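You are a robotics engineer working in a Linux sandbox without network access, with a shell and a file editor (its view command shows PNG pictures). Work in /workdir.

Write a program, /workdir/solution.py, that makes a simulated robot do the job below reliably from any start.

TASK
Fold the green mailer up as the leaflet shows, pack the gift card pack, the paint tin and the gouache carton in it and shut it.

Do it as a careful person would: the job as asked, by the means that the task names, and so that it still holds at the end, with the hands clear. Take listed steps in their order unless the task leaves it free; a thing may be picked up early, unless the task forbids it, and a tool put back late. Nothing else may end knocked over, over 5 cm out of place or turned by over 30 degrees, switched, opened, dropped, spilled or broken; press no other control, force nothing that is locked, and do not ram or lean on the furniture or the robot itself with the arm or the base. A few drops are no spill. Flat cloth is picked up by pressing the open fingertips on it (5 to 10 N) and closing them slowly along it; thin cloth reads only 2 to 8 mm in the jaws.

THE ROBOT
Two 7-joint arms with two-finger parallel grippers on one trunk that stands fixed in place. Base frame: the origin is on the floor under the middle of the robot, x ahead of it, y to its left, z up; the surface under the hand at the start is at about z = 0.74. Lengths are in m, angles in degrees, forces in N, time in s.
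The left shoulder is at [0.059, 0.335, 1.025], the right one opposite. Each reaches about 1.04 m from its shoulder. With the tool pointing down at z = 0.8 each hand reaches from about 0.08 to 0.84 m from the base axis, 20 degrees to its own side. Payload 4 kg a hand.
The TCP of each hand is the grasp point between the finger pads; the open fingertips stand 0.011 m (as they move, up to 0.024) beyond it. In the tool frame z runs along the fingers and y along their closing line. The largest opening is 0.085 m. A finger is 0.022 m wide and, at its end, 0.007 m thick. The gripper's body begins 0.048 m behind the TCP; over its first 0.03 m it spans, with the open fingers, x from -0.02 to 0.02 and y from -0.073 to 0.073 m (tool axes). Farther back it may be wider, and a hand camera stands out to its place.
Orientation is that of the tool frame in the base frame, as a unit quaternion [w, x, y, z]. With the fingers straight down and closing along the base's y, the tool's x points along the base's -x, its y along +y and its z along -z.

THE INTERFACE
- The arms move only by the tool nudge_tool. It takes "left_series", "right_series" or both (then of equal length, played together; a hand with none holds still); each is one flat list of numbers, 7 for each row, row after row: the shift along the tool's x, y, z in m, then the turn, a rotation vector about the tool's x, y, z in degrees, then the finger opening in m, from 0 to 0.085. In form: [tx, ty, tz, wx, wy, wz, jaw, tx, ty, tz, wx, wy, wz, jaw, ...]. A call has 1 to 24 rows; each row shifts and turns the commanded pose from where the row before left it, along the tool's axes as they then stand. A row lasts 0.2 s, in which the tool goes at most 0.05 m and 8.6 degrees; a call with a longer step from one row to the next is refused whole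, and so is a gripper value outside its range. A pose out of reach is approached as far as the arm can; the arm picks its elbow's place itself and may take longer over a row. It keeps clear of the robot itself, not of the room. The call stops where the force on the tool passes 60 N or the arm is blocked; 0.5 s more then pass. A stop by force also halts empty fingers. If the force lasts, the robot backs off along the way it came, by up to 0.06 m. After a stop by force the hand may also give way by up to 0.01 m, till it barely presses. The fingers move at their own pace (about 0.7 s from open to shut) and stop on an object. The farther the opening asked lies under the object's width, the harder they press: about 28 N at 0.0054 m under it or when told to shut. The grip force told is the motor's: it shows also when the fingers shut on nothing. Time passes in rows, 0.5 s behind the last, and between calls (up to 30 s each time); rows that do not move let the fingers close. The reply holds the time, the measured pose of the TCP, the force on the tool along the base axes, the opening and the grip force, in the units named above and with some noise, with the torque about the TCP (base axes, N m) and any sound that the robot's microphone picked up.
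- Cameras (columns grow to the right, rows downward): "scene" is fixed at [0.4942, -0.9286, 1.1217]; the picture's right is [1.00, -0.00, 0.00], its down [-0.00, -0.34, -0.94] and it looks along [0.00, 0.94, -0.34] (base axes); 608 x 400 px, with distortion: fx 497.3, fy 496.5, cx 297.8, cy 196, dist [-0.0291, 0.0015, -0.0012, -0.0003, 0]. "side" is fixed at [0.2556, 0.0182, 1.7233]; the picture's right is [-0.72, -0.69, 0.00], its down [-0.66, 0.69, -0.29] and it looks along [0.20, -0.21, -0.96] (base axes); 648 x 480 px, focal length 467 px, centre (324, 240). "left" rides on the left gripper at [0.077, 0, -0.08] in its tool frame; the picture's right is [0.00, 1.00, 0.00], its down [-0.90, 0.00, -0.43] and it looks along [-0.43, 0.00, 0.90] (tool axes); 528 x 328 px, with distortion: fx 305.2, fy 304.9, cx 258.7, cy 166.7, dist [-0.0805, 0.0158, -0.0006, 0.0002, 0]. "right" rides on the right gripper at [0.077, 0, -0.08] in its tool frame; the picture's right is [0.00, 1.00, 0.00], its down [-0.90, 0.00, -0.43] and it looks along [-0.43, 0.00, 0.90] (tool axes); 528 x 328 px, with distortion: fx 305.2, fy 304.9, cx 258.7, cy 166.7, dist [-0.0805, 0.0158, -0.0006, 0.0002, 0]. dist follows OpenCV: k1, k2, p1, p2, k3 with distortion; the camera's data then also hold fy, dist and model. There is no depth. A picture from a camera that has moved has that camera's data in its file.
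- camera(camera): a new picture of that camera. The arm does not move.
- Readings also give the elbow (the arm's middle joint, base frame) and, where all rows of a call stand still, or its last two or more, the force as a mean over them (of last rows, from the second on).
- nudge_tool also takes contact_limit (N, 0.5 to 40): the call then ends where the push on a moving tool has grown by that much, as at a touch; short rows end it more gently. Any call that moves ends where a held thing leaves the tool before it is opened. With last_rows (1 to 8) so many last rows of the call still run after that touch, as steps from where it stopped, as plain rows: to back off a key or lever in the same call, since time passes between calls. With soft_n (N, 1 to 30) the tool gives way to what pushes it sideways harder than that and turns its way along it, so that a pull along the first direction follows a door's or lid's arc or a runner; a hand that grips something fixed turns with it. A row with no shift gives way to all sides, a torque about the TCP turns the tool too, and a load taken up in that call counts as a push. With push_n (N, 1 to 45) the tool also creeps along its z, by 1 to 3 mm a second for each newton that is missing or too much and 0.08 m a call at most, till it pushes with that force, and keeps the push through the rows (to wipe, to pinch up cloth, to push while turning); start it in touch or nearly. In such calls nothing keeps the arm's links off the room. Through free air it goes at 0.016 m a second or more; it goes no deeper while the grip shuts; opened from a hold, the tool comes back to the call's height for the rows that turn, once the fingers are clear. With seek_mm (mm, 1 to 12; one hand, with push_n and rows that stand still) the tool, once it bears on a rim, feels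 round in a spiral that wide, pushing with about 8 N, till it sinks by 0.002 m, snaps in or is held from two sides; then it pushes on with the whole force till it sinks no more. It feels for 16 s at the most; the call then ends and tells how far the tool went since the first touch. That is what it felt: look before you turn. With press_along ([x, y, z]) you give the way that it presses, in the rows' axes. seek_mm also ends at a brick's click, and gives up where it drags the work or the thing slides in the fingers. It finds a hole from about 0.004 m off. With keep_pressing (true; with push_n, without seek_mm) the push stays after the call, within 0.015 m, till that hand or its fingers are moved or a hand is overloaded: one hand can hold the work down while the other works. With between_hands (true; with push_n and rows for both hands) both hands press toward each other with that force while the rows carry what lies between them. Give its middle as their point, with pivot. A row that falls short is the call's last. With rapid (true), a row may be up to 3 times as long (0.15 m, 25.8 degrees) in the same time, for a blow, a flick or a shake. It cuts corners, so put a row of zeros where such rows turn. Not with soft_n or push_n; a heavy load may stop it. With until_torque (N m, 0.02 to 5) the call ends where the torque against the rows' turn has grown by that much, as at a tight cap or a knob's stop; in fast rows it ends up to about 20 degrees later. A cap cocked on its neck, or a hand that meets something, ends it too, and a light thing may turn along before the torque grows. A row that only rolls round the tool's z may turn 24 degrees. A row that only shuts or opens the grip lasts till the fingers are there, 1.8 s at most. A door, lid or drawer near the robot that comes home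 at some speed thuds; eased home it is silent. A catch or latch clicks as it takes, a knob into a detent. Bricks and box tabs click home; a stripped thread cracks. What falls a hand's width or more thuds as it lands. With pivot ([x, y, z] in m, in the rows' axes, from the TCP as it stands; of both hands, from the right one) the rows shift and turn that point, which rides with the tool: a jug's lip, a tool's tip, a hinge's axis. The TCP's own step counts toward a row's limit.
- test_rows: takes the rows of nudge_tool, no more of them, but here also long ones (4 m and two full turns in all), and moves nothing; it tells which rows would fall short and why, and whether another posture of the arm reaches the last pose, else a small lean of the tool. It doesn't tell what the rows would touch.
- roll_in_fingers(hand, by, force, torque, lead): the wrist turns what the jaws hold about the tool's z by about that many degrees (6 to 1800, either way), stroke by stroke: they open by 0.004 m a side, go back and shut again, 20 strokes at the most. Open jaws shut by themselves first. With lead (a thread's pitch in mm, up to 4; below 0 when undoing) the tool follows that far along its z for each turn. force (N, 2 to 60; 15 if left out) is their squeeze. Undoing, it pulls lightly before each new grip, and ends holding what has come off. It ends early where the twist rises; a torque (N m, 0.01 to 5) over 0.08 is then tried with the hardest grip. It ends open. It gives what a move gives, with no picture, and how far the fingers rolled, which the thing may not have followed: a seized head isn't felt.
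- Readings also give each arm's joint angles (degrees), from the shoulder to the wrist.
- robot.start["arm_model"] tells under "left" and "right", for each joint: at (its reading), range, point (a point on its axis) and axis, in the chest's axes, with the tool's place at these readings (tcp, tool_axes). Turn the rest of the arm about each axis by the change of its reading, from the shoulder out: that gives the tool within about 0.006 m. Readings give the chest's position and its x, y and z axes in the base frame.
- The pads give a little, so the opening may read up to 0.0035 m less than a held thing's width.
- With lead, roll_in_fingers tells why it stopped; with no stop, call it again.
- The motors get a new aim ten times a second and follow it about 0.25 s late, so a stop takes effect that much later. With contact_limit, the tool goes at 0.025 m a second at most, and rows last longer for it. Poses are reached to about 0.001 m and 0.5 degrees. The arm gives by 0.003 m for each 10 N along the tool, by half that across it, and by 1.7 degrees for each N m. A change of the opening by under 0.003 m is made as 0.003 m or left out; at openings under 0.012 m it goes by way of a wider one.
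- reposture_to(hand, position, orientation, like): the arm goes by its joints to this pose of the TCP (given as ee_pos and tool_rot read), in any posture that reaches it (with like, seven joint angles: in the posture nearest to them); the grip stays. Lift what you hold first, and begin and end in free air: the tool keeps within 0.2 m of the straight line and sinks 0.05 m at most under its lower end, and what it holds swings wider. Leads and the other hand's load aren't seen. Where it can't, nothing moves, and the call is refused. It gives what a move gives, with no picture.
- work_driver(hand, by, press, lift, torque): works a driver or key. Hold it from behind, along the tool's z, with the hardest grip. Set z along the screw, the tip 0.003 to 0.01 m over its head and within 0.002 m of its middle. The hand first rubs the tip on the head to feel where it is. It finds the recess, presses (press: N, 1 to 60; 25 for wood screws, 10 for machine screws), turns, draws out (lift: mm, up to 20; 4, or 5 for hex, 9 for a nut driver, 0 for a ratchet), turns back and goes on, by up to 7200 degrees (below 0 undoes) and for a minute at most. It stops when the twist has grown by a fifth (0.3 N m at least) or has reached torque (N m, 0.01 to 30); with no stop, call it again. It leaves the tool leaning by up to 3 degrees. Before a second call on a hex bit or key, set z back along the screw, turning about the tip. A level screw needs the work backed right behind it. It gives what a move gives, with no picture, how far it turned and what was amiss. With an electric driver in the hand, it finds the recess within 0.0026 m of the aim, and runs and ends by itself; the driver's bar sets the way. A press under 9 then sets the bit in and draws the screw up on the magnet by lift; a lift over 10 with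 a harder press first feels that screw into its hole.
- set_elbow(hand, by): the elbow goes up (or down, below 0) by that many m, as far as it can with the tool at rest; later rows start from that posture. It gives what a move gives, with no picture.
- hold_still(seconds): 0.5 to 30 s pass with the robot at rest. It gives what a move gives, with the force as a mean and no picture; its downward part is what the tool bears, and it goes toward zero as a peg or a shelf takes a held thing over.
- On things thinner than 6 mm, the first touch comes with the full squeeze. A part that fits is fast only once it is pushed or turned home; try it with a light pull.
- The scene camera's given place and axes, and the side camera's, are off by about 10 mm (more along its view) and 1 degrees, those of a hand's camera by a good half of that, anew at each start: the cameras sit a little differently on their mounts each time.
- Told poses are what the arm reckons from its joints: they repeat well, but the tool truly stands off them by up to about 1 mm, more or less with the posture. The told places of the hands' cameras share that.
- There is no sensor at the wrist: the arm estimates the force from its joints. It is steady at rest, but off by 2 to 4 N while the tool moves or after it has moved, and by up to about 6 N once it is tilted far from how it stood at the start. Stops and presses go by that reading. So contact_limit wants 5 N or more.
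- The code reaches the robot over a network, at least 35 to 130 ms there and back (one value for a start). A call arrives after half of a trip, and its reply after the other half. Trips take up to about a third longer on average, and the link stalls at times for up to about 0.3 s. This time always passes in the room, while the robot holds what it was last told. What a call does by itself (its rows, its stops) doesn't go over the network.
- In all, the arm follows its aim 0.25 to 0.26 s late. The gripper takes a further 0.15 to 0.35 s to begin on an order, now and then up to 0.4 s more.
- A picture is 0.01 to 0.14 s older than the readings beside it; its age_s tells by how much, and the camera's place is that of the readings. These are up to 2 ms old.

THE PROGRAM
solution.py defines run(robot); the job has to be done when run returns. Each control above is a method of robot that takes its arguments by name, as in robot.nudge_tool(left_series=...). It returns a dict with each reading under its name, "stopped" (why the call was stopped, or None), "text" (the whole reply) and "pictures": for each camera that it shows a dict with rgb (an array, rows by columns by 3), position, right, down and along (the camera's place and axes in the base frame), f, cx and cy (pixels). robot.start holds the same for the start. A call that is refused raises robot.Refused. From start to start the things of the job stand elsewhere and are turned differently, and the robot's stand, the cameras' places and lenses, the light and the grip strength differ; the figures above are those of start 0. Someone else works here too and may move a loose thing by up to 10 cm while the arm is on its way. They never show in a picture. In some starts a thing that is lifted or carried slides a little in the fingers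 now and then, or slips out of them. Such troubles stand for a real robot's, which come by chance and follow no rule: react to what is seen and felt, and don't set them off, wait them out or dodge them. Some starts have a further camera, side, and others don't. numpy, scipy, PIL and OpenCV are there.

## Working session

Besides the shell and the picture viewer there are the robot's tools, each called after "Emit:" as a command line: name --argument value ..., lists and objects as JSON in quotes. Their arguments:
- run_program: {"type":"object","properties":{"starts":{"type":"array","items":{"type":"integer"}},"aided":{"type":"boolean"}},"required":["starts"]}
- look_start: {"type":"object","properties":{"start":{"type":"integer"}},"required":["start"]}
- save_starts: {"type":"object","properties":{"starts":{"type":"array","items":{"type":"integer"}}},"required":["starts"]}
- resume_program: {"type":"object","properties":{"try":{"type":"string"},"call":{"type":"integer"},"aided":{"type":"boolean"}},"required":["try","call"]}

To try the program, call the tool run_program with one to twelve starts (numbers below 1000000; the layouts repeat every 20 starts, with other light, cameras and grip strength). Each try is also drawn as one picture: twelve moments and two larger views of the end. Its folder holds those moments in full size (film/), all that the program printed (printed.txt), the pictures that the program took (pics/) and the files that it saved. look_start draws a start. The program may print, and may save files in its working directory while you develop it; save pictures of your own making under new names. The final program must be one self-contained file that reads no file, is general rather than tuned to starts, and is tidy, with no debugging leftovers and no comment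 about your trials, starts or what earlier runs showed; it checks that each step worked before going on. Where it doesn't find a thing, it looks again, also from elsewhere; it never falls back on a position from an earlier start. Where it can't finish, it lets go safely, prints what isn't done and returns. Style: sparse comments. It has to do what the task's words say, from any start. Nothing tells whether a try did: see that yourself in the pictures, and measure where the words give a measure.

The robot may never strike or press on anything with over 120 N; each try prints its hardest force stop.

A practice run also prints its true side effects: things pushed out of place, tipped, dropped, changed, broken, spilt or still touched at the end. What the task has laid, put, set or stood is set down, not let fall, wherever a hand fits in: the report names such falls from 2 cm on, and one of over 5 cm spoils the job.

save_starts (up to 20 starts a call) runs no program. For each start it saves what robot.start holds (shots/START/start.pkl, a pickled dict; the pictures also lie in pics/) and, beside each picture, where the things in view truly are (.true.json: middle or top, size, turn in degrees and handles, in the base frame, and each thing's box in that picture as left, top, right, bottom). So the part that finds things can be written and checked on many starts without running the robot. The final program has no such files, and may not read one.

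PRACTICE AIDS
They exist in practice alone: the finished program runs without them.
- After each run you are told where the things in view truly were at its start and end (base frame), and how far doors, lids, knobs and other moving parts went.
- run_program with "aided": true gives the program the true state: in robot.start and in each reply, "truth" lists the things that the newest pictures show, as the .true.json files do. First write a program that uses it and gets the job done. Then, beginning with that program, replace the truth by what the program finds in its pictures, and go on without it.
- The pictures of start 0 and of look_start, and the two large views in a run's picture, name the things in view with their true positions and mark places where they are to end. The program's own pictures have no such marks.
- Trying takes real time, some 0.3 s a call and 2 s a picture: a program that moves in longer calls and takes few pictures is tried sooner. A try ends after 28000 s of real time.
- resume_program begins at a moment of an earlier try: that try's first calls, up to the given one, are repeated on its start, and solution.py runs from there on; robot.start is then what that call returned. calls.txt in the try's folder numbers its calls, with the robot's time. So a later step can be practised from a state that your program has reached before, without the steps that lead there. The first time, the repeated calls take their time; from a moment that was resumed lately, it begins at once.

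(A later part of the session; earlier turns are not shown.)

```bash
cd /workdir && cat src/d.py
```

```text
# ---------------------------------------------------------------- the job

HOME = (0.42, -0.21, -90)
ASIDE = (0.39, -0.275, -90)
TRAY, RIM = 4, 65


def hands(B):
    """The hand on the frame's +u side, and the other one."""
    return HANDS[::-B.side]


def touching(B, p, normal, az, lean, toward):
    """Shut fingertips laid against a panel whose middle plane goes through p."""
    R, n = B.tool(p, az, lean, toward).R, B.R @ normal
    return B.tool(p + normal * (HINGE + 10 * abs(R[:, 0] @ n) + 5 * abs(R[:, 1] @ n)), az, lean, toward)


def front_grip(B, wall=90, tilt=0):
    """The left hand's hold on the front wall, that wall at an angle and the base tilted up about its back crease."""
    pose = B.turn(B.tool((-62, -54, HINGE + 36), 0), (0, -54, HINGE), X, 90 - wall)
    return B.turn(pose, (0, 54, HINGE), X, -tilt)


def side_chain(outer, inner, s):
    """The point s mm along the inner side wall, and that wall's outward normal, at the two walls' angles."""
    way = [np.array([cosd(a), 0, sind(a)]) for a in (outer, (outer + inner) / 2, inner)]
    return np.array([88, 0, HINGE]) + 63.3 * way[0] + 6.7 * way[1] + s * way[2], np.cross(Y, way[2])


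def around(item, F, above=0, spare=-4):
    """The hand about an item that lies at F, or `above` that, open by `spare` more than its width."""
    return jawed(F.tool((0, 0, above + item.tall - 11), 0, jaw=item.width + max(spare, 0)), item.width + spare)


class Job:
    def __init__(self, robot):
        self.rig = Rig(robot)
        self.B = self.edge = self.clutter = self.load = None

    # -- finding things

    def survey(self):
        """Finds the blank, the table's edge and the goods, and calibrates the hand cameras on the blank."""
        g = self.rig
        g.posture('left', upright(0.45, 0.22, 1.08, 180), [-10, 26, -38, 84, 16, 76, 151])
        g.posture('right', upright(0.45, -0.26, 1.08, 180), [-34, 35, -77, 85, 34, 86, 138])
        views = [((0.42, 0.05, 180), (0.44, -0.26, 180)), ((0.42, 0.05, -90), (0.42, -0.33, -90)),
                 ((0.42, 0.20, 90), (0.42, -0.04, 90))]
        for z in (1.10, 1.13, 1.16):
            shots = []
            for view in views:
                g.move(**{h: [upright(x, y, z, az)] * 3 for h, (x, y, az) in zip(HANDS, view)})
                shots += g.look(*HANDS)
            views.reverse()
            for mount in g.mounts.values():
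                mount[:] = 0
            rough = search(shots[1::2], Frame(0.45, -0.15, 0), BLANK, 200, 180)
            self.B, share = fit(shots, rough, BLANK, list(g.mounts.values()))
            self.edge = table_edge(shots)
            if share > 0.75 and self.edge:
                self.clutter = clutter(shots, self.B, self.edge)
                return
        raise Trouble("the blank or the table's edge is not to be seen")

    def sight(self, model, eyes, least):
        """Where the mailer is seen, also when it has been moved; None if the pictures don't show it."""
        shots = self.rig.look(*eyes)
        B, share = fit(shots, self.B, model)
        if share < least:
            B, share = fit(shots, search(shots, self.B, model, 120, 48), model)
        return B if share >= least else None

    def unmoved(self, model, eyes, least, mm, degrees):
        B, share = fit(self.rig.look(*eyes), self.B, model)
        return share >= least and B.near(self.B, mm, degrees)

    def sight_blank(self):
        F = Frame(*self.B.o[:2], -90)
        for z in (150, 200, 260):
            self.rig.move(left=[F.tool((-115, 0, z), 125, jaw=85)] * 3, right=[F.tool((115, 0, z), 55, jaw=85)] * 3)
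            B = self.sight(BLANK, HANDS, 0.6)
            if B:
                return B
        raise Trouble('the blank is not to be seen')

    # -- front and back wall

    def slide_route(self, goal):
        """The way to slide the blank to the goal that keeps it farthest from the other things and the trunk."""
        B = self.B

        def cost(way):
            crowding = sum(np.sum(np.clip(25 - gap_to_blank(F, self.clutter), 0, None) ** 2) for F in way)
            overhang = sum(max(0, 190 - 1000 * F.point(BLANK[0])[:, 0].min()) ** 2 for F in way)
            return crowding + 10 * overhang + 30 * len(way)

        vias = [Frame(x, y, yaw) for x in (B.o[0], goal.o[0] + 0.05) for y in (B.o[1], goal.o[1] - 0.02)
                for yaw in (B.yaw, goal.yaw)]
        return min([B.way_to(goal)] + [B.way_to(via) + via.way_to(goal) for via in vias], key=cost)

    def slide_to_edge(self):
        """Slides the blank under two fingertips till its front wall overhangs the table."""
        g, goal = self.rig, Frame(self.edge + 0.101, -0.23, -90)

        def tips(F, z):
            half = wrap(goal.yaw - B.yaw) / 2
            v = np.clip(2 * half, -40, 40)
            return {'left': F.tool((-120, -v, z - 2), 100 + half, 14, 185 + half),
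                    'right': F.tool((120, v, z), 70 + half, 15, 70 + half)}

        for _ in range(6):
            B = self.B = self.sight_blank()
            if 1000 * abs(B.o[0] - goal.o[0]) + abs(wrap(B.yaw - goal.yaw)) < 5 and B.near(goal, 20, 3):
                return
            g.move(**tips(B, 90))
            if not self.unmoved(BLANK, HANDS, 0.4, 12, 5):
                continue
            g.move(**tips(B, 15))
            g.move(step=5, **tips(B, 0))
            way = self.slide_route(Frame(*(goal.o + 0.1 * (goal.o - B.o))[:2], goal.yaw + 0.1 * wrap(goal.yaw - B.yaw)))
            g.move(step=12, **{h: [tips(F, 0)[h] for F in way] for h in HANDS})
            g.move(**tips(way[-1], 50))
            self.B = goal
        raise Trouble("the blank would not slide to the table's edge")

    def raise_front(self):
        """Hooks the overhanging front wall up with one finger and pinches it."""
        g = self.rig

        def hook(angle, gap, dip=11, jaw=70):
            p = (-62, -54 - 63 * cosd(angle) - gap, HINGE + 63 * sind(angle))
            return B.tool(p, 0, 15, -90, jaw, (0, jaw / 2, -dip))

        for _ in range(3):
            self.slide_to_edge()
            B = self.B
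            g.move(left=drawn(hook(0, 5), 80), right=B.tool((-20, 60, 70), 135, 35, 45))
            g.move(left=drawn(hook(0, 5), 20), right=B.tool((-55, 42, 20), 135, 35, 45))
            if not self.unmoved(BLANK, HANDS, 0.3, 5, 3):
                g.move(**{h: moved(g.aim[h], Z * 100) for h in HANDS})
                continue
            g.move(step=6, left=hook(0, 5), right=B.tool((-55, 42, -1), 135, 35, 45))
            g.steady = {'right'}
            g.move(step=2, left=hook(0, -3))
            g.move(step=4, left=[hook(*w) for w in ((8, -3), (20, -2.5), (35, -2), (50, -1.5), (75, -1.5))])
            g.move(step=4, left=[hook(75, -1.5, 25, jaw) for jaw in (70, 40, 14)])
            g.move(left=front_grip(B, 75))
            g.steady = {'left'}
            g.move(right=drawn(g.cmd['right'], 100))
            if self.holds('left'):
                return
            self.let_go('left')
        raise Trouble('the front wall could not be picked up')

    def holds(self, hand, low=1.5, high=5):
        return low < self.rig.opening(hand) < high

    def let_go(self, hand):
        g = self.rig
        g.steady.discard(hand)
        g.move(**{hand: [jawed(g.aim[hand], 24)] * 2})
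        g.move(**{hand: drawn(g.aim[hand], 70)})

    def carry(self, hand, x, y, yaw, **others):
        g, B, goal = self.rig, self.B, Frame(x, y, yaw)
        way = [B.carry(g.aim[hand], F) for F in B.way_to(goal)]
        g.move(**{hand: [moved(pose, Z * 0.5) for pose in way] + way[-1:]}, **others)
        self.B = goal
        if not self.holds(hand, high=12):
            raise Trouble('the mailer slipped out of the fingers')

    def bend_back(self):
        """Pins the lid and swings the base up, which starts the back wall's crease."""
        g, B = self.rig, self.B

        def pin(z, out=0):
            return B.tool((45 + out, 140 + out / 2, z), 120, 45, 30)

        swing = [(82, 5), (74, 10), (60, 20), (48, 32), (38, 45), (28, 58), (20, 70), (12, 82), (4, 93), (-4, 103)]
        g.move(left=front_grip(B), right=pin(100, 40))
        g.move(right=pin(15))
        g.move(step=5, right=pin(3))
        g.steady = set(HANDS)
        g.move(left=[front_grip(B, *w) for w in swing])
        g.wait('left', 3)
        g.move(left=[front_grip(B, *w) for w in swing[:4:-1]])
        g.steady = {'left'}
        g.move(right=[pin(20, 10), pin(40, 60), B.tool((260, 150, 100), 100, 40, 10)])
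        g.move(left=[front_grip(B, *w) for w in ((38, 45), (50, 32), (62, 20), (76, 10), (90, 0), (105, 0))])

    def overbend_back(self):
        """Folds the back wall far over, so that it springs back to upright."""
        g = self.rig
        self.carry('left', 0.42, -0.15, -175, right=self.B.tool((300, 110, 150), 90, 40, 0))
        B = self.B

        def push(angle, lean, r=54):
            p = np.array([0, 54 + r * cosd(angle), HINGE + r * sind(angle)])
            return touching(B, p, np.array([0, sind(angle), -cosd(angle)]), 180, lean, 90)

        g.move(right=[B.tool((0, v, z), 180, 60, 90) for v, z in ((260, 60), (200, 40), (140, 40))])
        way = ((55, 60, 105), (70, 57, 105), (85, 52, 105), (100, 45, 95), (115, 38, 82),
               (128, 34, 72), (138, 32, 72), (148, 32, 72))
        g.move(step=8, turn=6, right=[push(a, lean) for a, lean, _ in way], left=[front_grip(B, w) for *_, w in way])
        for angle in (156, 164, 170, 175):
            g.move(step=4, right=[push(angle, 32, 52)] * 8)
        g.wait('right', 5)
        g.move(step=10, right=[push(*w) for w in ((155, 32), (135, 32), (120, 35), (100, 45), (80, 52), (60, 55))])
        g.move(right=B.tool((60, 280, 140), 180, 45, 90), left=front_grip(B))
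        self.carry('left', 0.42, -0.22, -90, right=Frame(0.42, -0.22, -90).tool((280, 0, 130), 90, 45))

    def raise_back(self):
        self.carry('left', min(self.B.o[0], 0.385), -0.22, -90)
        self.bend_back()
        for _ in range(2):
            self.overbend_back()
            self.watch(230, -20, 220)
            angle = best_angle(self.rig.look('right'), self.B, half_made)
            self.rig.move(right=self.B.tool((280, 0, 130), 90, 45))
            if angle >= 65:
                return
        raise Trouble('the back wall does not stay up')

    # -- side walls

    def fold_ear(self, B, end):
        """Sweeps the ear of the back (end = 1) or front (-1) wall inward, far enough for it to stay."""
        g, h = self.rig, hands(B)[0]

        def tip(angle, gap=0):
            way, normal = np.array([[cosd(angle), -end * sind(angle), 0], [sind(angle), end * cosd(angle), 0]])
            return touching(B, np.array([85, end * 55, 10]) + 40 * way + gap * normal, normal, 90, 52, 0)

        first, behind = (-45, B.tool((98, 114, 10), 90, 52)) if end > 0 else (-5, tip(-5, 15))
        g.move(**{h: [drawn(behind, 70), behind]})
        g.move(step=10, **{h: [tip(a) for a in np.linspace(first, 155, 12)]})
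        g.wait(h, 3)
        g.move(step=15, **{h: [tip(135, 1), tip(115, 2), tip(95, 4), drawn(tip(85, 8), 70)]})

    def roll_side(self, B, lifted):
        """Gets under the side wall while the other hand holds the mailer `lifted`, and rolls it over the ears."""
        g, (h, holder), v = self.rig, hands(B), -6
        level = g.aim[holder]

        def lead(outer, inner, s, lean, jaw=0):
            p, n = side_chain(outer, inner, s)
            return B.tool(p + v * Y + n * (HINGE + 3.5 * abs(sind(inner + lean))), 90, lean, 0, jaw, (0, -jaw / 2 - 3.5, 0))

        def fork(outer, inner, s, r):
            p, n = side_chain(outer, inner, s)
            p, q = p + n * HINGE, np.array([88, 0, HINGE]) + rot(Y, -outer) @ [r, 0, -HINGE]
            d = p - q
            return B.tool((p + q) / 2 + v * Y, 90, np.degrees(np.arctan2(d[2], -d[0])), 0, np.linalg.norm(d))

        g.move(**{h: B.tool((250, v, 60), 90, 52)})
        g.move(step=15, **{holder: lifted, h: B.tool((240, v, 9), 90, 50)})
        g.move(step=10, **{h: [B.tool((206, v, 9), 90, 50), B.tool((198, v, 21), 90, 57)]})
        g.move(step=10, **{holder: level, h: B.tool((190, v, 36), 90, 58)})
        g.move(step=10, **{h: [lead(*w, 44, 58) for w in ((25, 41), (40, 58), (55, 77), (70, 100))]})
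        g.move(step=5, **{h: lead(82, 122, 42, 56, 30)})
        for w in ((88, 142, 40, 50), (90, 162, 40, 47), (90, 185, 40, 43), (90, 205, 40, 40), (90, 222, 42, 35),
                  (90, 235, 48, 24), (90, 245, 52, 16)):
            g.move(step=4, turn=4, **{h: fork(*w)})
        self.lock_side(B, v)

    def lock_side(self, B, v):
        """Works the inner wall up to the outer one, drags its tabs down into their slots and presses the top flat."""
        g, h = self.rig, hands(B)[0]

        def astride(z, jaw):
            return B.tool((89.4, v, z), 90, jaw=jaw, at=(0, jaw / 2, 0))

        g.clicks = 0
        for z in (12, 10, 9, 9, 8, 8, 7, 7):
            width = g.opening(h)
            g.move(step=3, **{h: [astride(z, width + 3)] * 2})
            g.move(step=2, **{h: [jawed(astride(z, max(width - 6, 9.4)), 0)] * 3})
            if g.opening(h) < 12:
                for z in (4, 0, -3, -6, -9):
                    if g.clicks < 2 and g.force(h)[2] < 38:
                        g.move(step=2, **{h: jawed(astride(z, 9.4), 0)})
                g.move(step=6, **{h: jawed(astride(5, 9.4), 0)})
            if g.clicks >= 2:
                break
        g.move(**{h: [B.tool((84.6, v, 12), 90, jaw=26)] * 3 + [B.tool((84.6, v, 85), 90, jaw=26), B.tool((83, 0, 78), 90)]})
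        for z in (62, 55, 51, 48):
            g.move(step=3, **{h: B.tool((83, 0, z), 90)})
            if g.force(h)[2] > 20:
                break
        g.move(**{h: B.tool((83, 0, 80), 90)})
        if g.clicks < 2:
            raise Trouble("a side wall's tabs did not click home")

    def right_side(self):
        g, B = self.rig, self.B
        self.fold_ear(B, 1)
        self.fold_ear(B, -1)
        self.roll_side(B, B.turn(front_grip(B, 75), (-219, 0, 0), Y, -8))
        g.move(step=15, right=[B.tool((84.6, 0, z), 90, jaw=30) for z in (80, 80, 34)])
        g.move(right=[B.tool((84.6, 0, 34), 90, jaw=14), jawed(B.tool((84.6, 0, 34), 90, jaw=9), 0)])
        if not self.holds('right', 7, 12):
            raise Trouble('the right side wall is not shut')
        g.steady.add('right')
        self.let_go('left')

    def left_side(self):
        g = self.rig
        self.carry('right', 0.39, -0.345, -90)
        M = self.B.mirrored(-1)
        self.fold_ear(M, 1)
        self.fold_ear(M, -1)
        self.roll_side(M, M.turn(g.aim['right'], (-88, 0, 0), Y, -11))
        g.move(left=moved(g.aim['left'], (0, 60, 60)))

    # -- the lid's wings and flap

    def pinch_front(self, B):
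        g, h = self.rig, hands(B)[0]

        def at(z, jaw):
            return B.tool((62, -54, z), 90 - 90 * B.side, jaw=jaw)

        g.move(**{h: at(110, 30)})
        g.move(step=15, **{h: [at(75, 30), at(37, 30)]})
        g.move(**{h: [at(37, 14), at(37, 0)]})
< truncated lines 327-446 >
...ere the left camera sees the item, on the level `floor` or on top of the mailer's walls; else None."""
        shot = self.rig.look('left')[0]
        F, match = find_item(shot, item, near, span, floor, self.edge)
        perched, other = find_item(shot, item, self.B.o, 100, RIM, self.edge)
        if other > match and abs(self.outside(perched)) < item.length / 2:
            F, match = perched, other
        return F if match > least else None

    def sightings(self, item):
        """Looks over the table for the item, from one place after another."""
        g = self.rig
        for x, y, az in 2 * [(0.45, 0.15, -90), (0.42, 0, 180), (0.42, 0.2, 180), (0.45, 0.3, 90), (0.42, -0.1, -90)]:
            g.move(left=moved(g.aim['left'], Z * max(0, 1050 - 1000 * g.aim['left'].p[2])))
            g.move(left=[upright(x, y, 1.05, az)] * 2)
            g.keep_elbow_in()
            F = self.spot(item, (0.45, y), 230, TRAY, 0.5)
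            if F:
                yield F
        raise Unseen(f'the {item.name} is not to be seen')

    def in_box(self, F):
        return self.outside(F) < -5 and F.floor < RIM

    def over(self, item, u, v, floor, spare=-4):
        return around(item, Frame(*self.B.point((u, v, 0))[:2], self.B.yaw - 90), floor, spare)

    def grips(self, item):
        return abs(self.rig.opening('left') - item.width) < 2.6

    def grasp(self, item, F, spare):
        """Goes down about the item and grips it. `load` is then the item as it lies, flat or on its side."""
        g = self.rig
        g.go(step=5, touch=8, left=around(item, F, 0, spare))
        short = max(0, 1000 * (g.pose('left').p - g.aim['left'].p)[2])
        if short > 5:
            return False
        for lying in (item, item._replace(width=item.tall, tall=item.width)):
            g.go(left=[around(lying, F, short, s) for s in (4, -4, -4)])
            if self.grips(lying):
                self.load = lying
                return True
        g.move(left=[jawed(g.cmd['left'], item.width + spare)] * 2)
        return False

    def approach(self, item, F):
        """Hovers over the item in two stages. Returns where it is seen, or None, and whether the hand is over it."""
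        for above in (100, 30):
            self.rig.hover('left', around(item, F, above, 24))
            seen = self.spot(item, F.o, 120, TRAY, 0.5 if item.colour or above > 50 else 0.3)
            if not seen or np.linalg.norm(seen.o - F.o) > 0.012:
                return seen, False
            F = seen if above > 50 else F
        return F, True

    def feel(self, F, v, lowest):
        """Lowers the shut fingertips at v in F till they touch, and returns their height."""
        g = self.rig
        g.move(left=[F.tool((0, v, 78), 0)] * 3)
        g.go(step=3, touch=7, left=F.tool((0, v, lowest), 0))
        return F.local(g.pose('left').p)[2] - 1000 * tip_reach(0)

    def stroke(self, shift):
        g = self.rig
        g.move(step=5, left=moved(g.cmd['left'], shift))
        g.move(left=drawn(g.cmd['left'], 60))

    def make_room(self, item, F, shift):
        """Slides the item sideways: under the fingertips if it lies flat, else pushed by its raised edge."""
        top, way = self.feel(F, 0, item.tall - 8), np.sign(shift)
        if top < item.tall + 7:
            self.stroke(F.R @ (0, shift, -2.5))
        else:
            self.feel(F, -way * (item.width / 2 + 16), top - 10)
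            self.stroke(F.R @ (0, shift + 8 * way, 2))

    def way_out(self, item, F):
        """The sideways shift (mm) that takes the item, and the fingers beside it, clear of the other goods."""
        self.rig.hover('left', around(item, F, 100, 24))
        shot, taken = self.rig.look('left')[0], np.zeros((0, 3))
        for other in (TIN, CARTON):
            G, match = find_item(shot, other, F.o, 100, TRAY, self.edge)
            if other.name != item.name and match > 0.45:
                dots = np.mgrid[-0.5:0.5:19j, -0.5:0.5:11j, :1].reshape(3, -1).T * (other.length, other.width, 0)
                taken = np.vstack([taken, F.local(G.point(dots))])
        u, v, _ = taken[np.abs(taken[:, 0]) < item.length / 2].T
        room = item.width / 2 + 24 * (np.abs(u) < 18)
        return min(range(-50, 51, 10), key=lambda shift: (np.abs(v - shift) < room).sum() + abs(shift) / 20)

    def pick(self, item):
        """Takes the item up from wherever it lies, unless it has fallen into the mailer: then returns its place."""
        g, F, sightings, shifts = self.rig, None, self.sightings(item), [0, 28, -56, 56]
        for _ in range(16):
            F = F or next(sightings)
            if self.in_box(F):
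                return F
            if self.outside(F) < 70 and F.floor < RIM and not self.B.near(Frame(*ASIDE), 10, 5):
                g.move(left=upright(0.42, 0.05, 1.05, 180))
                self.shift_box(ASIDE)
            F, over_it = self.approach(item, F)
            if over_it and self.grasp(item, F, 18):
                return None
            g.move(left=drawn(g.cmd['left'], 50))
            shift = over_it and F.floor < RIM and (self.way_out(item, F) or shifts and shifts.pop(0))
            if shift:
                self.make_room(item, F, shift)
        raise Trouble(f'the {item.name} could not be picked up')

    def bring(self, *way, **how):
        """Moves the load; False if it has slipped out."""
        self.rig.go(left=list(way), **how)
        if not self.grips(self.load):
            self.load = None
        return bool(self.load)

    def bring_over(self):
        """Takes the load past the lid's wing to above its seat, once the mailer is seen in its place."""
        item, parked = self.load, drawn(self.rig.cmd['left'], 35)
        front, past = 20 - item.length / 2, item.width / 2 - 62
        stations = (-190, -45, 45), (-165, front, 80), (past, front, 80), (past + 10, 0, 80), (item.seat[0], 0, 80)
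        for _ in range(3):
            way = [self.over(item, *p) for p in stations]
            if not (self.bring(parked) and self.bring(way[0])):
                return False
            if self.box_at_home():
                if not self.bring(*way[1:]):
                    return False
                if self.box_at_home():
                    return True
                if not self.bring(*way[::-1]):
                    return False
            parked = around(item, Frame(0.42, 0.12, -180), 45)
            if not self.bring(parked):
                return False
            self.bring_home()
        raise Trouble('the mailer does not stay in its place')

    def set_down(self):
        """Lowers the load midway between the walls. Where one holds it up, the hand gives way and goes on down."""
        g, item, (u, v, floor) = self.rig, self.load, self.load.seat

        def leaning(v, z):
            return self.B.turn(self.over(item, u, v, z), (u, v, z), Y, item.lean)

        held = self.bring(leaning(0, floor + 18), step=15, touch=15)
        for shift in 2 * (0, -6, 4):
            seat = leaning(v + shift, floor - 3)
            high = (g.pose('left').p - seat.p)[2] * 1000
            if not held or high < 8:
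                break
            held = self.bring(moved(seat, Z * high), seat, step=3, touch=7)
        g.move(left=[jawed(g.cmd['left'], item.width + 7)] * 3)
        self.load = None
        return held

    def look_in(self, item):
        """Where the item lies in the mailer, or None."""
        g = self.rig
        u, _, z = self.B.local(g.cmd['left'].p)
        g.move(left=moved(g.cmd['left'], Z * max(0, 100 - z)))
        way = [(-190, -55, max(z, 100)), (-190, -55, 100), (-40, -55, 100)] if u < -100 or z > 150 else []
        g.move(left=[self.over(item, *p, 7) for p in way + [(item.seat[0], -30, 100)] * 2])
        F = self.spot(item, self.B.o, 70, item.seat[2], 0.45)
        return F if F and self.in_box(F) else None

    def leave_box(self, item):
        self.rig.hover('left', *[self.over(item, u, -55, 100, 7) for u in (-40, -190)])

    def on_seat(self, item, F):
        return F.near(Frame(*self.B.point(item.seat)[:2], self.B.yaw - 90, floor=F.floor), 9, 9)

    def reseat(self, item, F):
        """Sets an item that lies in the mailer down anew, or else draws it away from the walls. True if set down."""
        g, (u, v, floor) = self.rig, item.seat
        place, azimuth = self.B.local(F.o)[:2], wrap(F.yaw - self.B.yaw)
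        hand = np.abs(rot(Z, azimuth)[:2, 1]) * (item.width / 2 + 34 - floor / 2)
        if azimuth < 30 and (np.abs(place) + hand < (88, 60)).all():
            g.move(left=around(item, F, 80 - floor, 12))
            if self.grasp(item, F, 12):
                way = around(self.load, F, 25), self.over(self.load, u, v, floor + 25)
                return self.bring(*way, step=10) and self.set_down()
            g.move(left=drawn(g.cmd['left'], 60))
        tip = Frame(*self.B.point((*np.clip(place, (-50, -30), (50, 10)), 0))[:2], self.B.yaw - 90, floor=THICK)
        self.feel(tip, 0, item.tall - 8)
        self.stroke(self.B.R @ (*np.clip((u, v) - place, -25, 25), -1))
        self.leave_box(item)
        self.bring_home()
        return False

    def pack(self, item):
        fixes = 3
        for _ in range(6):
            fallen = self.pick(item)
            laid = not fallen and self.bring_over() and self.set_down()
            F = self.look_in(item) or fallen
            while F and fixes and not (laid and self.on_seat(item, F)):
                laid, fixes = self.reseat(item, F), fixes - 1
                F = self.look_in(item)
            self.leave_box(item)
            if laid or F:
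                return
        raise Trouble(f'the {item.name} could not be packed')

    def pack_all(self):
        self.bring_home()
        try:
            self.pack(CARD)
        except Unseen:
            self.pack(CARD_FACE_DOWN)
        self.pack(TIN)
        self.pack(CARTON)

    # -- shutting

    def brace(self):
        """Pinches the left wall, which squares the mailer to the hand, then holds it down with one finger."""
        g = self.rig

        def astride(z, jaw):
            return self.B.mirrored(-1).tool((84.6, -10, z), 90, 20, -90, jaw)

        def press(z):
            return self.B.mirrored(-1).tool((85.5, -10, z), 90, 38, 0, 20, (0, -10, 0))

        for _ in range(3):
            self.bring_home()
            self.B = self.sight_box()
            g.move(left=[moved(astride(110, 30), self.B.R @ (-70, -30, 0)), astride(95, 30)])
            if self.box_at_home():
                g.move(step=10, left=[astride(48, jaw) for jaw in (30, 14, 0, 0)])
                pinched = self.holds('left', 7, 12)
                g.move(step=10, left=[astride(48, 20)] * 4 + [astride(80, 20), press(72)])
                g.move(step=3, left=press(58))
                if pinched and g.pose('left').p[2] - g.aim['left'].p[2] > 0.003:
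                    g.steady = {'left'}
                    return
            self.unbrace()
        raise Trouble('the mailer could not be held down')

    def unbrace(self):
        g = self.rig
        g.steady = set()
        g.move(step=15, left=moved(g.aim['left'], Z * 30))
        g.move(left=moved(g.aim['left'], self.B.R @ (-55, 0, 55)))

    def close_lid(self):
        """Leads the flap in and presses the lid down. Returns how far (mm) it stood proud under the finger."""
        g, B, jaw = self.rig, self.B, 45

        def lead(lid, flap, r, lean, gap=0):
            n, y = lid_way(lid + flap - 90), lid_way(90 - lean)
            p = LID_HINGE + LID_LENGTH * lid_way(lid) + r * lid_way(lid + flap)
            return B.tool(p + n * (HINGE + gap + 3.5 * abs(n @ y)) - y * (3.5 + jaw / 2), 0, lean, 90, jaw)

        def press(lid, lean, jaw=62, gap=0):
            p = LID_HINGE + 63 * lid_way(lid) + lid_way(lid - 90) * (HINGE + gap - 3) + lid_way(90 - lean) * jaw / 2
            return B.tool(p, 0, lean, 90, jaw)

        g.move(right=B.tool((150, 70, 235), 0, 10, 30, jaw))
        g.move(right=[moved(lead(-27, 52, 36, 15, 20), Z * 45), lead(-27, 52, 36, 15, 14)])
        g.move(step=6, right=[lead(*w) for w in ((-27, 52, 36, 15), (-12, 58, 36, 10), (3, 64, 36, 5), (15, 71, 36, 1),
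                                                  (25, 80, 36, -2), (35, 91, 36, -5))])
        for w in ((45, 105, 36, -6), (52, 117, 36, -8), (58, 115, 36, -13), (64, 110, 32, -15),
                  (70, 105, 25, -11), (75, 101, 18, -7)):
            g.move(step=6, right=lead(*w))
        g.move(step=4, right=[press(76, -7, 52), press(78, -6)])
        for w in ((85, -2), (90, 0), (94, 0)):
            g.move(step=4, right=press(*w))
        g.wait('right', 3)
        proud = (g.pose('right').p - press(90, 0).p)[2] * 1000
        g.move(step=8, right=press(90, 0, gap=50))
        return proud

    def lid_angle(self):
        self.watch()
        self.B = self.sight(SHUT_BOX, ['right'], 0.6) or self.B
        return best_angle(self.rig.look('right'), self.B, lambda a: box_panels(a - 30, 90 if a > 105 else 48)) - 30

    def reopen(self, lid):
        """Swings a lid whose flap has stayed outside back open."""
        def under(angle, u=40):
            return self.B.tool(LID_HINGE + 126 * lid_way(angle) + u * X, 90, 76)

        self.rig.move(right=[moved(under(lid + 32, 150), Z * 60), under(lid + 32, 120)])
        self.rig.move(step=10, right=[under(a) for a in np.linspace(lid + 32, -35, 12)] + [under(15), under(15, 150)])

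    def shut(self):
        for _ in range(3):
            self.brace()
            proud = self.close_lid()
            lid = self.lid_angle()
            if lid < 70:
                self.reopen(lid)
            self.unbrace()
            if proud < 2 and lid >= 80 and self.lid_angle() >= 80:
                return
            if lid >= 70:
                break
        raise Trouble('the lid does not stay shut')

    def withdraw(self):
        g = self.rig
        g.steady, g.cmd = set(), {h: g.pose(h)._replace(jaw=g.cmd[h].jaw) for h in HANDS}
        if self.load:
            g.go(step=5, touch=8, left=moved(g.cmd['left'], -Z * 100))
        for h in HANDS:
            pose = jawed(g.pose(h), min(85, g.opening(h) + 16))
            g.go(**{h: [pose] * 3})
            g.go(step=10, touch=20, **{h: drawn(pose, 80)})


def run(robot):
    job = Job(robot)
    steps = [('find the blank', job.survey),
             ('raise the front wall', job.raise_front),
             ('raise the back wall', job.raise_back),
             ('roll the right side', job.right_side),
             ('roll the left side', job.left_side),
             ("fold the lid's wings and flap", job.lid_parts),
             ('pack the goods', job.pack_all),
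             ('shut the lid', job.shut)]
    for i, (_, step) in enumerate(steps):
        try:
            step()
        except Exception as why:
            print(f'Stopped, as {why}. Not done:', '; '.join(name for name, _ in steps[i:]))
            job.withdraw()
            return
    print('The mailer is folded, packed and shut.')
```

Emit:
run_program --starts '[265,170,171,172,173,174,175,176,177,178,179,180]'

```text
start 265: the program ran to its end; ended at 568 s after 307 calls; force stops 0; side effects: none; picture: runs/102_start265/film.png
truly, at the start (base frame, m): green mailer middle [0.522, -0.192, 0.741], turned -134.0 degrees; gift card pack middle [0.507, 0.229, 0.752], turned -81.0 degrees; green mailer inside top [0.525, -0.194, 0.743], turned -134.0 degrees; paint tin middle [0.418, 0.212, 0.752], turned -76.0 degrees; gouache carton middle [0.588, 0.245, 0.753], turned -77.0 degrees; goods tray middle [0.502, 0.228, 0.745], turned -79.0 degrees; green mailer right outer wall middle [0.44, -0.278, 0.741], turned to -0.0 degrees (shut 90.0, open 0.0); green mailer back wall middle [0.585, -0.251, 0.741], turned to -0.0 degrees (shut 90.0, open 0.0); green mailer front wall middle [0.461, -0.133, 0.741], turned to 0.0 degrees (shut 90.0, open 0.0); green mailer right back ear middle [0.508, -0.328, 0.741], turned to 0.0 degrees (shut 90.0, open 0.0); green mailer right front ear middle [0.387, -0.212, 0.741], turned to -0.0 degrees (shut 90.0, open 0.0); green mailer right wall top middle [0.416, -0.304, 0.741], turned to 0.0 degrees (shut 90.0, open 0.0); green mailer right inner wall middle [0.392, -0.329, 0.741], turned to 0.0 degrees (shut 90.0, open 0.0); green mailer left outer wall middle [0.605, -0.105, 0.741], turned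 to -0.0 degrees (shut 90.0, open 0.0); green mailer left back ear middle [0.658, -0.171, 0.741], turned to 0.0 degrees (shut 90.0, open 0.0); green mailer left front ear middle [0.536, -0.055, 0.741], turned to -0.0 degrees (shut 90.0, open 0.0)
truly, at the end (base frame, m): green mailer middle [0.422, -0.209, 0.741], turned -90.0 degrees; gift card pack middle [0.419, -0.231, 0.751], turned 179.0 degrees; green mailer inside top [0.426, -0.209, 0.743], turned -90.0 degrees; paint tin middle [0.426, -0.241, 0.767], turned 180.0 degrees; gouache carton middle [0.424, -0.173, 0.752], turned -180.0 degrees; green mailer left wall top middle [0.423, -0.124, 0.805], turned to 89.0 degrees (shut 90.0, open 0.0); green mailer left outer wall middle [0.423, -0.12, 0.773], turned to 89.6 degrees (shut 90.0, open 0.0); green mailer left lid wing middle [0.424, -0.135, 0.779], turned to 97.5 degrees (shut 90.0, open 0.0); green mailer left inner wall middle [0.423, -0.128, 0.774], turned to 90.3 degrees (shut 90.0, open 0.0); green mailer left front ear middle [0.392, -0.124, 0.772], turned to 89.5 degrees (shut 90.0, open 0.0); green mailer right wall top middle [0.422, -0.294, 0.804], turned to 91.0 degrees (shut 90.0, open 0.0); green mailer left back ear middle [0.452, -0.124, 0.771], turned to 89.5 degrees (shut 90.0, open 0.0); green mailer right front ear middle [0.391, -0.294, 0.772], turned to 89.5 degrees (shut 90.0, open 0.0); green mailer right outer wall middle [0.422, -0.297, 0.773], turned to 89.6 degrees (shut 90.0, open 0.0); green mailer right lid wing middle [0.423, -0.283, 0.779], turned to 98.4 degrees (shut 90.0, open 0.0); green mailer right inner wall middle [0.422, -0.29, 0.773], turned to 88.4 degrees (shut 90.0, open 0.0)
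truly, parts that move: green mailer right outer wall turns from 90 (shut) to 0 (open) degrees: -0 at the start, -0 to 90.4 on the way, 89.6 at the end; green mailer back wall turns from 90 (shut) to 0 (open) degrees: -0 at the start, -0 to 162.3 on the way, 91.2 at the end; green mailer front wall turns from 90 (shut) to 0 (open) degrees: 0 at the start, 0 to 105.1 on the way, 89.2 at the end; green mailer right back ear turns from 90 (shut) to 0 (open) degrees: 0 at the start, -77.8 to 155.3 on the way, 89.5 at the end; green mailer right front ear turns from 90 (shut) to 0 (open) degrees: -0 at the start, -0 to 155.3 on the way, 89.5 at the end; green mailer right wall top turns from 90 (shut) to 0 (open) degrees: 0 at the start, 0 to 99.4 on the way, 91 at the end; green mailer right inner wall turns from 90 (shut) to 0 (open) degrees: 0 at the start, 0 to 109.8 on the way, 88.4 at the end; green mailer left outer wall turns from 90 (shut) to 0 (open) degrees: -0 at the start, -0 to 90.4 on the way, 89.6 at the end
The mailer is folded, packed and shut.

start 170: the program ran to its end; ended at 574 s after 291 calls; force stops 0; side effects: none; picture: runs/102_start170/film.png
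truly, at the start (base frame, m): green mailer middle [0.468, -0.167, 0.741], turned -112.0 degrees; gift card pack middle [0.447, 0.142, 0.752], turned -85.0 degrees; green mailer inside top [0.472, -0.168, 0.743], turned -112.0 degrees; paint tin middle [0.358, 0.131, 0.752], turned -80.0 degrees; gouache carton middle [0.529, 0.153, 0.753], turned -81.0 degrees; green mailer back wall middle [0.547, -0.199, 0.741], turned to -0.0 degrees (shut 90.0, open 0.0); green mailer right back ear middle [0.505, -0.299, 0.741], turned to 0.0 degrees (shut 90.0, open 0.0); green mailer right outer wall middle [0.423, -0.278, 0.741], turned to -0.0 degrees (shut 90.0, open 0.0); green mailer lid middle [0.625, -0.23, 0.741], turned to -0.0 degrees (shut 90.0, open 0.0); green mailer left back ear middle [0.587, -0.097, 0.741], turned to 0.0 degrees (shut 90.0, open 0.0); green mailer front wall middle [0.389, -0.135, 0.741], turned to 0.0 degrees (shut 90.0, open 0.0); green mailer right wall top middle [0.41, -0.311, 0.741], turned to 0.0 degrees (shut 90.0, open 0.0); green mailer left outer wall middle [0.513, -0.056, 0.741], turned to -0.0 degrees (shut 90.0, open 0.0); green mailer right lid wing middle [0.588, -0.323, 0.741], turned to 0.0 degrees (shut 90.0, open 0.0); green mailer right front ear middle [0.349, -0.236, 0.741], turned to -0.0 degrees (shut 90.0, open 0.0); green mailer left lid wing middle [0.663, -0.137, 0.741], turned to 0.0 degrees (shut 90.0, open 0.0)
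truly, at the end (base frame, m): green mailer middle [0.42, -0.209, 0.741], turned -90.0 degrees; gift card pack middle [0.421, -0.231, 0.751], turned 180.0 degrees; green mailer inside top [0.424, -0.209, 0.743], turned -90.0 degrees; paint tin middle [0.424, -0.241, 0.767], turned 179.0 degrees; gouache carton middle [0.423, -0.173, 0.752], turned 180.0 degrees; green mailer left wall top middle [0.42, -0.124, 0.805], turned to 89.7 degrees (shut 90.0, open 0.0); green mailer left outer wall middle [0.42, -0.121, 0.773], turned to 89.6 degrees (shut 90.0, open 0.0); green mailer left lid wing middle [0.421, -0.136, 0.779], turned to 98.3 degrees (shut 90.0, open 0.0); green mailer left inner wall middle [0.42, -0.128, 0.774], turned to 89.6 degrees (shut 90.0, open 0.0); green mailer left front ear middle [0.389, -0.124, 0.772], turned to 89.5 degrees (shut 90.0, open 0.0); green mailer right wall top middle [0.42, -0.294, 0.805], turned to 88.0 degrees (shut 90.0, open 0.0); green mailer left back ear middle [0.449, -0.124, 0.771], turned to 89.5 degrees (shut 90.0, open 0.0); green mailer right front ear middle [0.389, -0.294, 0.772], turned to 89.5 degrees (shut 90.0, open 0.0); green mailer right outer wall middle [0.42, -0.298, 0.773], turned to 89.6 degrees (shut 90.0, open 0.0); green mailer right lid wing middle [0.421, -0.283, 0.779], turned to 98.1 degrees (shut 90.0, open 0.0); green mailer right inner wall middle [0.42, -0.291, 0.774], turned to 91.4 degrees (shut 90.0, open 0.0)
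truly, parts that move: green mailer back wall turns from 90 (shut) to 0 (open) degrees: -0 at the start, -0 to 162 on the way, 91 at the end; green mailer right back ear turns from 90 (shut) to 0 (open) degrees: 0 at the start, -76.8 to 153.5 on the way, 89.5 at the end; green mailer right outer wall turns from 90 (shut) to 0 (open) degrees: -0 at the start, -0 to 90.4 on the way, 89.6 at the end; green mailer lid turns from 90 (shut) to 0 (open) degrees: -0 at the start, -59.7 to 91.5 on the way, 91.5 at the end; green mailer left back ear turns from 90 (shut) to 0 (open) degrees: 0 at the start, -76.8 to 155.4 on the way, 89.5 at the end; green mailer front wall turns from 90 (shut) to 0 (open) degrees: 0 at the start, 0 to 104.3 on the way, 89.4 at the end; green mailer right wall top turns from 90 (shut) to 0 (open) degrees: 0 at the start, 0 to 98.1 on the way, 88 at the end; green mailer left outer wall turns from 90 (shut) to 0 (open) degrees: -0 at the start, -0 to 90.4 on the way, 89.6 at the end
The mailer is folded, packed and shut.

start 171: the program ran to its end; ended at 612 s after 339 calls; force stops 0; side effects: none; picture: runs/102_start171/film.png
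truly, at the start (base frame, m): green mailer middle [0.379, -0.17, 0.741], turned -45.0 degrees; gift card pack middle [0.42, 0.194, 0.752], turned -101.0 degrees; green mailer inside top [0.382, -0.168, 0.743], turned -45.0 degrees; paint tin middle [0.331, 0.208, 0.752], turned -96.0 degrees; gouache carton middle [0.502, 0.182, 0.753], turned -97.0 degrees; green mailer right back ear middle [0.516, -0.187, 0.741], turned to 0.0 degrees (shut 90.0, open 0.0); green mailer right outer wall middle [0.465, -0.255, 0.741], turned to -0.0 degrees (shut 90.0, open 0.0); green mailer right wall top middle [0.489, -0.28, 0.741], turned to 0.0 degrees (shut 90.0, open 0.0); green mailer right lid wing middle [0.57, -0.121, 0.741], turned to 0.0 degrees (shut 90.0, open 0.0); green mailer right inner wall middle [0.514, -0.304, 0.741], turned to 0.0 degrees (shut 90.0, open 0.0); green mailer back wall middle [0.44, -0.11, 0.741], turned to -0.0 degrees (shut 90.0, open 0.0); goods tray middle [0.415, 0.195, 0.745], turned -99.0 degrees; green mailer lid middle [0.499, -0.05, 0.741], turned to -0.0 degrees (shut 90.0, open 0.0); green mailer right front ear middle [0.397, -0.307, 0.741], turned to -0.0 degrees (shut 90.0, open 0.0); green mailer front wall middle [0.319, -0.231, 0.741], turned to 0.0 degrees (shut 90.0, open 0.0); green mailer tuck flap middle [0.555, 0.007, 0.741], turned to -0.0 degrees (shut 90.0, open 0.0)
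truly, at the end (base frame, m): green mailer middle [0.42, -0.21, 0.741], turned -90.0 degrees; gift card pack middle [0.421, -0.234, 0.751], turned 179.0 degrees; green mailer inside top [0.424, -0.21, 0.743], turned -90.0 degrees; paint tin middle [0.423, -0.243, 0.767], turned 179.0 degrees; gouache carton middle [0.423, -0.176, 0.752], turned -179.0 degrees; green mailer left wall top middle [0.42, -0.125, 0.804], turned to 92.3 degrees (shut 90.0, open 0.0); green mailer left outer wall middle [0.42, -0.121, 0.773], turned to 89.6 degrees (shut 90.0, open 0.0); green mailer left lid wing middle [0.421, -0.136, 0.779], turned to 97.9 degrees (shut 90.0, open 0.0); green mailer left inner wall middle [0.42, -0.128, 0.773], turned to 87.1 degrees (shut 90.0, open 0.0); green mailer left front ear middle [0.39, -0.125, 0.772], turned to 89.5 degrees (shut 90.0, open 0.0); green mailer right wall top middle [0.42, -0.295, 0.804], turned to 92.5 degrees (shut 90.0, open 0.0); green mailer left back ear middle [0.45, -0.125, 0.771], turned to 89.5 degrees (shut 90.0, open 0.0); green mailer right front ear middle [0.39, -0.295, 0.772], turned to 89.5 degrees (shut 90.0, open 0.0); green mailer right outer wall middle [0.42, -0.298, 0.773], turned to 89.6 degrees (shut 90.0, open 0.0); green mailer right lid wing middle [0.421, -0.284, 0.779], turned to 96.2 degrees (shut 90.0, open 0.0); green mailer right inner wall middle [0.42, -0.291, 0.773], turned to 86.8 degrees (shut 90.0, open 0.0)
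truly, parts that move: green mailer right back ear turns from 90 (shut) to 0 (open) degrees: 0 at the start, -76.6 to 154.7 on the way, 89.5 at the end; green mailer right outer wall turns from 90 (shut) to 0 (open) degrees: -0 at the start, -0 to 90.4 on the way, 89.6 at the end; green mailer right wall top turns from 90 (shut) to 0 (open) degrees: 0 at the start, 0 to 99.3 on the way, 92.5 at the end; green mailer right lid wing turns from 90 (shut) to 0 (open) degrees: 0 at the start, 0 to 169.5 on the way, 96.2 at the end; green mailer right inner wall turns from 90 (shut) to 0 (open) degrees: 0 at the start, 0 to 108.7 on the way, 86.8 at the end; green mailer back wall turns from 90 (shut) to 0 (open) degrees: -0 at the start, -0 to 161.9 on the way, 91 at the end; green mailer lid turns from 90 (shut) to 0 (open) degrees: -0 at the start, -59.7 to 91.5 on the way, 91.5 at the end; green mailer right front ear turns from 90 (shut) to 0 (open) degrees: -0 at the start, -0 to 157.9 on the way, 89.5 at the end
The mailer is folded, packed and shut.

start 172: the program ran to its end; ended at 578 s after 308 calls; force stops 0; side effects: none; picture: runs/102_start172/film.png
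truly, at the start (base frame, m): green mailer middle [0.355, -0.195, 0.741], turned -75.0 degrees; gift card pack middle [0.411, 0.167, 0.752], turned -101.0 degrees; green mailer inside top [0.358, -0.194, 0.743], turned -75.0 degrees; paint tin middle [0.322, 0.181, 0.752], turned -96.0 degrees; gouache carton middle [0.493, 0.155, 0.753], turned -97.0 degrees; green mailer right lid wing middle [0.544, -0.249, 0.741], turned to 0.0 degrees (shut 90.0, open 0.0); green mailer lid middle [0.519, -0.152, 0.741], turned to -0.0 degrees (shut 90.0, open 0.0); green mailer right back ear middle [0.463, -0.279, 0.741], turned to 0.0 degrees (shut 90.0, open 0.0); green mailer tuck flap middle [0.596, -0.132, 0.741], turned to -0.0 degrees (shut 90.0, open 0.0); green mailer back wall middle [0.437, -0.174, 0.741], turned to -0.0 degrees (shut 90.0, open 0.0); green mailer right outer wall middle [0.385, -0.311, 0.741], turned to -0.0 degrees (shut 90.0, open 0.0); green mailer left lid wing middle [0.493, -0.055, 0.741], turned to 0.0 degrees (shut 90.0, open 0.0); green mailer right wall top middle [0.394, -0.345, 0.741], turned to 0.0 degrees (shut 90.0, open 0.0); green mailer right inner wall middle [0.402, -0.378, 0.741], turned to 0.0 degrees (shut 90.0, open 0.0); green mailer left back ear middle [0.409, -0.069, 0.741], turned to 0.0 degrees (shut 90.0, open 0.0); goods tray middle [0.406, 0.168, 0.745], turned -99.0 degrees
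truly, at the end (base frame, m): green mailer middle [0.421, -0.21, 0.741], turned -90.0 degrees; gift card pack middle [0.423, -0.234, 0.751], turned 180.0 degrees; green mailer inside top [0.425, -0.21, 0.743], turned -90.0 degrees; paint tin middle [0.422, -0.243, 0.767], turned 180.0 degrees; gouache carton middle [0.419, -0.176, 0.752], turned 180.0 degrees; green mailer left wall top middle [0.42, -0.125, 0.804], turned to 91.6 degrees (shut 90.0, open 0.0); green mailer left outer wall middle [0.42, -0.122, 0.773], turned to 89.6 degrees (shut 90.0, open 0.0); green mailer left lid wing middle [0.422, -0.136, 0.779], turned to 96.4 degrees (shut 90.0, open 0.0); green mailer left inner wall middle [0.42, -0.129, 0.773], turned to 87.7 degrees (shut 90.0, open 0.0); green mailer left front ear middle [0.39, -0.125, 0.772], turned to 89.5 degrees (shut 90.0, open 0.0); green mailer right wall top middle [0.421, -0.295, 0.804], turned to 92.3 degrees (shut 90.0, open 0.0); green mailer left back ear middle [0.45, -0.125, 0.771], turned to 89.5 degrees (shut 90.0, open 0.0); green mailer right front ear middle [0.39, -0.295, 0.772], turned to 89.5 degrees (shut 90.0, open 0.0); green mailer right outer wall middle [0.421, -0.299, 0.773], turned to 89.6 degrees (shut 90.0, open 0.0); green mailer right lid wing middle [0.422, -0.284, 0.779], turned to 96.6 degrees (shut 90.0, open 0.0); green mailer right inner wall middle [0.421, -0.292, 0.773], turned to 87.0 degrees (shut 90.0, open 0.0)
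truly, parts that move: green mailer right lid wing turns from 90 (shut) to 0 (open) degrees: 0 at the start, 0 to 169.4 on the way, 96.6 at the end; green mailer lid turns from 90 (shut) to 0 (open) degrees: -0 at the start, -59.5 to 91.5 on the way, 91.5 at the end; green mailer right back ear turns from 90 (shut) to 0 (open) degrees: 0 at the start, -76.4 to 153.8 on the way, 89.5 at the end; green mailer tuck flap turns from 90 (shut) to 0 (open) degrees: -0 at the start, -0.5 to 113.8 on the way, 88.1 at the end; green mailer back wall turns from 90 (shut) to 0 (open) degrees: -0 at the start, -0 to 161.9 on the way, 91 at the end; green mailer right outer wall turns from 90 (shut) to 0 (open) degrees: -0 at the start, -0 to 90.4 on the way, 89.6 at the end; green mailer left lid wing turns from 90 (shut) to 0 (open) degrees: 0 at the start, 0 to 168.7 on the way, 96.4 at the end; green mailer right wall top turns from 90 (shut) to 0 (open) degrees: 0 at the start, 0 to 98.9 on the way, 92.3 at the end
The mailer is folded, packed and shut.

start 173: the program ran to its end; ended at 565 s after 294 calls; force stops 0; side effects: none; picture: runs/102_start173/film.png
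truly, at the start (base frame, m): green mailer middle [0.419, -0.145, 0.741], turned -150.0 degrees; gift card pack middle [0.393, 0.14, 0.752], turned -86.0 degrees; green mailer inside top [0.421, -0.149, 0.743], turned -150.0 degrees; paint tin middle [0.304, 0.13, 0.752], turned -81.0 degrees; gouache carton middle [0.476, 0.149, 0.753], turned -82.0 degrees; green mailer back wall middle [0.461, -0.22, 0.741], turned to -0.0 degrees (shut 90.0, open 0.0); green mailer left back ear middle [0.555, -0.165, 0.741], turned to 0.0 degrees (shut 90.0, open 0.0); green mailer left lid wing middle [0.59, -0.243, 0.741], turned to 0.0 degrees (shut 90.0, open 0.0); green mailer lid middle [0.502, -0.293, 0.741], turned to -0.0 degrees (shut 90.0, open 0.0); green mailer left outer wall middle [0.523, -0.086, 0.741], turned to -0.0 degrees (shut 90.0, open 0.0); green mailer left wall top middle [0.553, -0.069, 0.741], turned to 0.0 degrees (shut 90.0, open 0.0); green mailer left inner wall middle [0.583, -0.052, 0.741], turned to 0.0 degrees (shut 90.0, open 0.0); green mailer right back ear middle [0.366, -0.272, 0.741], turned to 0.0 degrees (shut 90.0, open 0.0); green mailer tuck flap middle [0.542, -0.362, 0.741], turned to -0.0 degrees (shut 90.0, open 0.0); green mailer right lid wing middle [0.415, -0.342, 0.741], turned to 0.0 degrees (shut 90.0, open 0.0); green mailer left front ear middle [0.472, -0.018, 0.741], turned to -0.0 degrees (shut 90.0, open 0.0)
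truly, at the end (base frame, m): green mailer middle [0.421, -0.211, 0.741], turned -90.0 degrees; gift card pack middle [0.426, -0.234, 0.751], turned -180.0 degrees; green mailer inside top [0.425, -0.211, 0.743], turned -90.0 degrees; paint tin middle [0.427, -0.243, 0.767], turned 180.0 degrees; gouache carton middle [0.425, -0.177, 0.752], turned -179.0 degrees; green mailer left wall top middle [0.421, -0.126, 0.804], turned to 92.0 degrees (shut 90.0, open 0.0); green mailer left outer wall middle [0.421, -0.122, 0.773], turned to 89.6 degrees (shut 90.0, open 0.0); green mailer left lid wing middle [0.423, -0.136, 0.779], turned to 96.6 degrees (shut 90.0, open 0.0); green mailer left inner wall middle [0.421, -0.129, 0.773], turned to 87.4 degrees (shut 90.0, open 0.0); green mailer left front ear middle [0.391, -0.126, 0.772], turned to 89.5 degrees (shut 90.0, open 0.0); green mailer right wall top middle [0.422, -0.296, 0.805], turned to 89.3 degrees (shut 90.0, open 0.0); green mailer left back ear middle [0.451, -0.126, 0.771], turned to 89.5 degrees (shut 90.0, open 0.0); green mailer right front ear middle [0.391, -0.296, 0.772], turned to 89.5 degrees (shut 90.0, open 0.0); green mailer right outer wall middle [0.422, -0.299, 0.773], turned to 89.6 degrees (shut 90.0, open 0.0); green mailer right lid wing middle [0.423, -0.285, 0.779], turned to 97.6 degrees (shut 90.0, open 0.0); green mailer right inner wall middle [0.422, -0.292, 0.774], turned to 90.1 degrees (shut 90.0, open 0.0)
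truly, parts that move: green mailer back wall turns from 90 (shut) to 0 (open) degrees: -0 at the start, -0 to 161.9 on the way, 91 at the end; green mailer left back ear turns from 90 (shut) to 0 (open) degrees: 0 at the start, -76.4 to 157.8 on the way, 89.5 at the end; green mailer left lid wing turns from 90 (shut) to 0 (open) degrees: 0 at the start, 0 to 170.4 on the way, 96.6 at the end; green mailer lid turns from 90 (shut) to 0 (open) degrees: -0 at the start, -59.6 to 91.5 on the way, 91.5 at the end; green mailer left outer wall turns from 90 (shut) to 0 (open) degrees: -0 at the start, -0 to 90.4 on the way, 89.6 at the end; green mailer left wall top turns from 90 (shut) to 0 (open) degrees: 0 at the start, 0 to 99.6 on the way, 92 at the end; green mailer left inner wall turns from 90 (shut) to 0 (open) degrees: 0 at the start, 0 to 109.3 on the way, 87.4 at the end; green mailer right back ear turns from 90 (shut) to 0 (open) degrees: 0 at the start, -76.4 to 154.1 on the way, 89.5 at the end
The mailer is folded, packed and shut.

start 174: the program ran to its end; ended at 565 s after 312 calls; force stops 0; side effects: none; picture: runs/102_start174/film.png
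truly, at the start (base frame, m): green mailer middle [0.484, -0.192, 0.741], turned -160.0 degrees; gift card pack middle [0.507, 0.187, 0.752], turned -87.0 degrees; green mailer inside top [0.485, -0.195, 0.743], turned -160.0 degrees; paint tin middle [0.417, 0.179, 0.752], turned -82.0 degrees; gouache carton middle [0.589, 0.195, 0.753], turned -83.0 degrees; goods tray middle [0.502, 0.187, 0.745], turned -85.0 degrees; green mailer back wall middle [0.513, -0.272, 0.741], turned to -0.0 degrees (shut 90.0, open 0.0); green mailer right back ear middle [0.41, -0.307, 0.741], turned to 0.0 degrees (shut 90.0, open 0.0); green mailer right outer wall middle [0.371, -0.232, 0.741], turned to -0.0 degrees (shut 90.0, open 0.0); green mailer lid middle [0.541, -0.351, 0.741], turned to -0.0 degrees (shut 90.0, open 0.0); green mailer left back ear middle [0.615, -0.234, 0.741], turned to 0.0 degrees (shut 90.0, open 0.0); green mailer front wall middle [0.455, -0.111, 0.741], turned to 0.0 degrees (shut 90.0, open 0.0); green mailer left outer wall middle [0.597, -0.151, 0.741], turned to -0.0 degrees (shut 90.0, open 0.0); green mailer right wall top middle [0.338, -0.244, 0.741], turned to -0.0 degrees (shut 90.0, open 0.0); green mailer right lid wing middle [0.447, -0.385, 0.741], turned to 0.0 degrees (shut 90.0, open 0.0); green mailer right front ear middle [0.353, -0.149, 0.741], turned to -0.0 degrees (shut 90.0, open 0.0)
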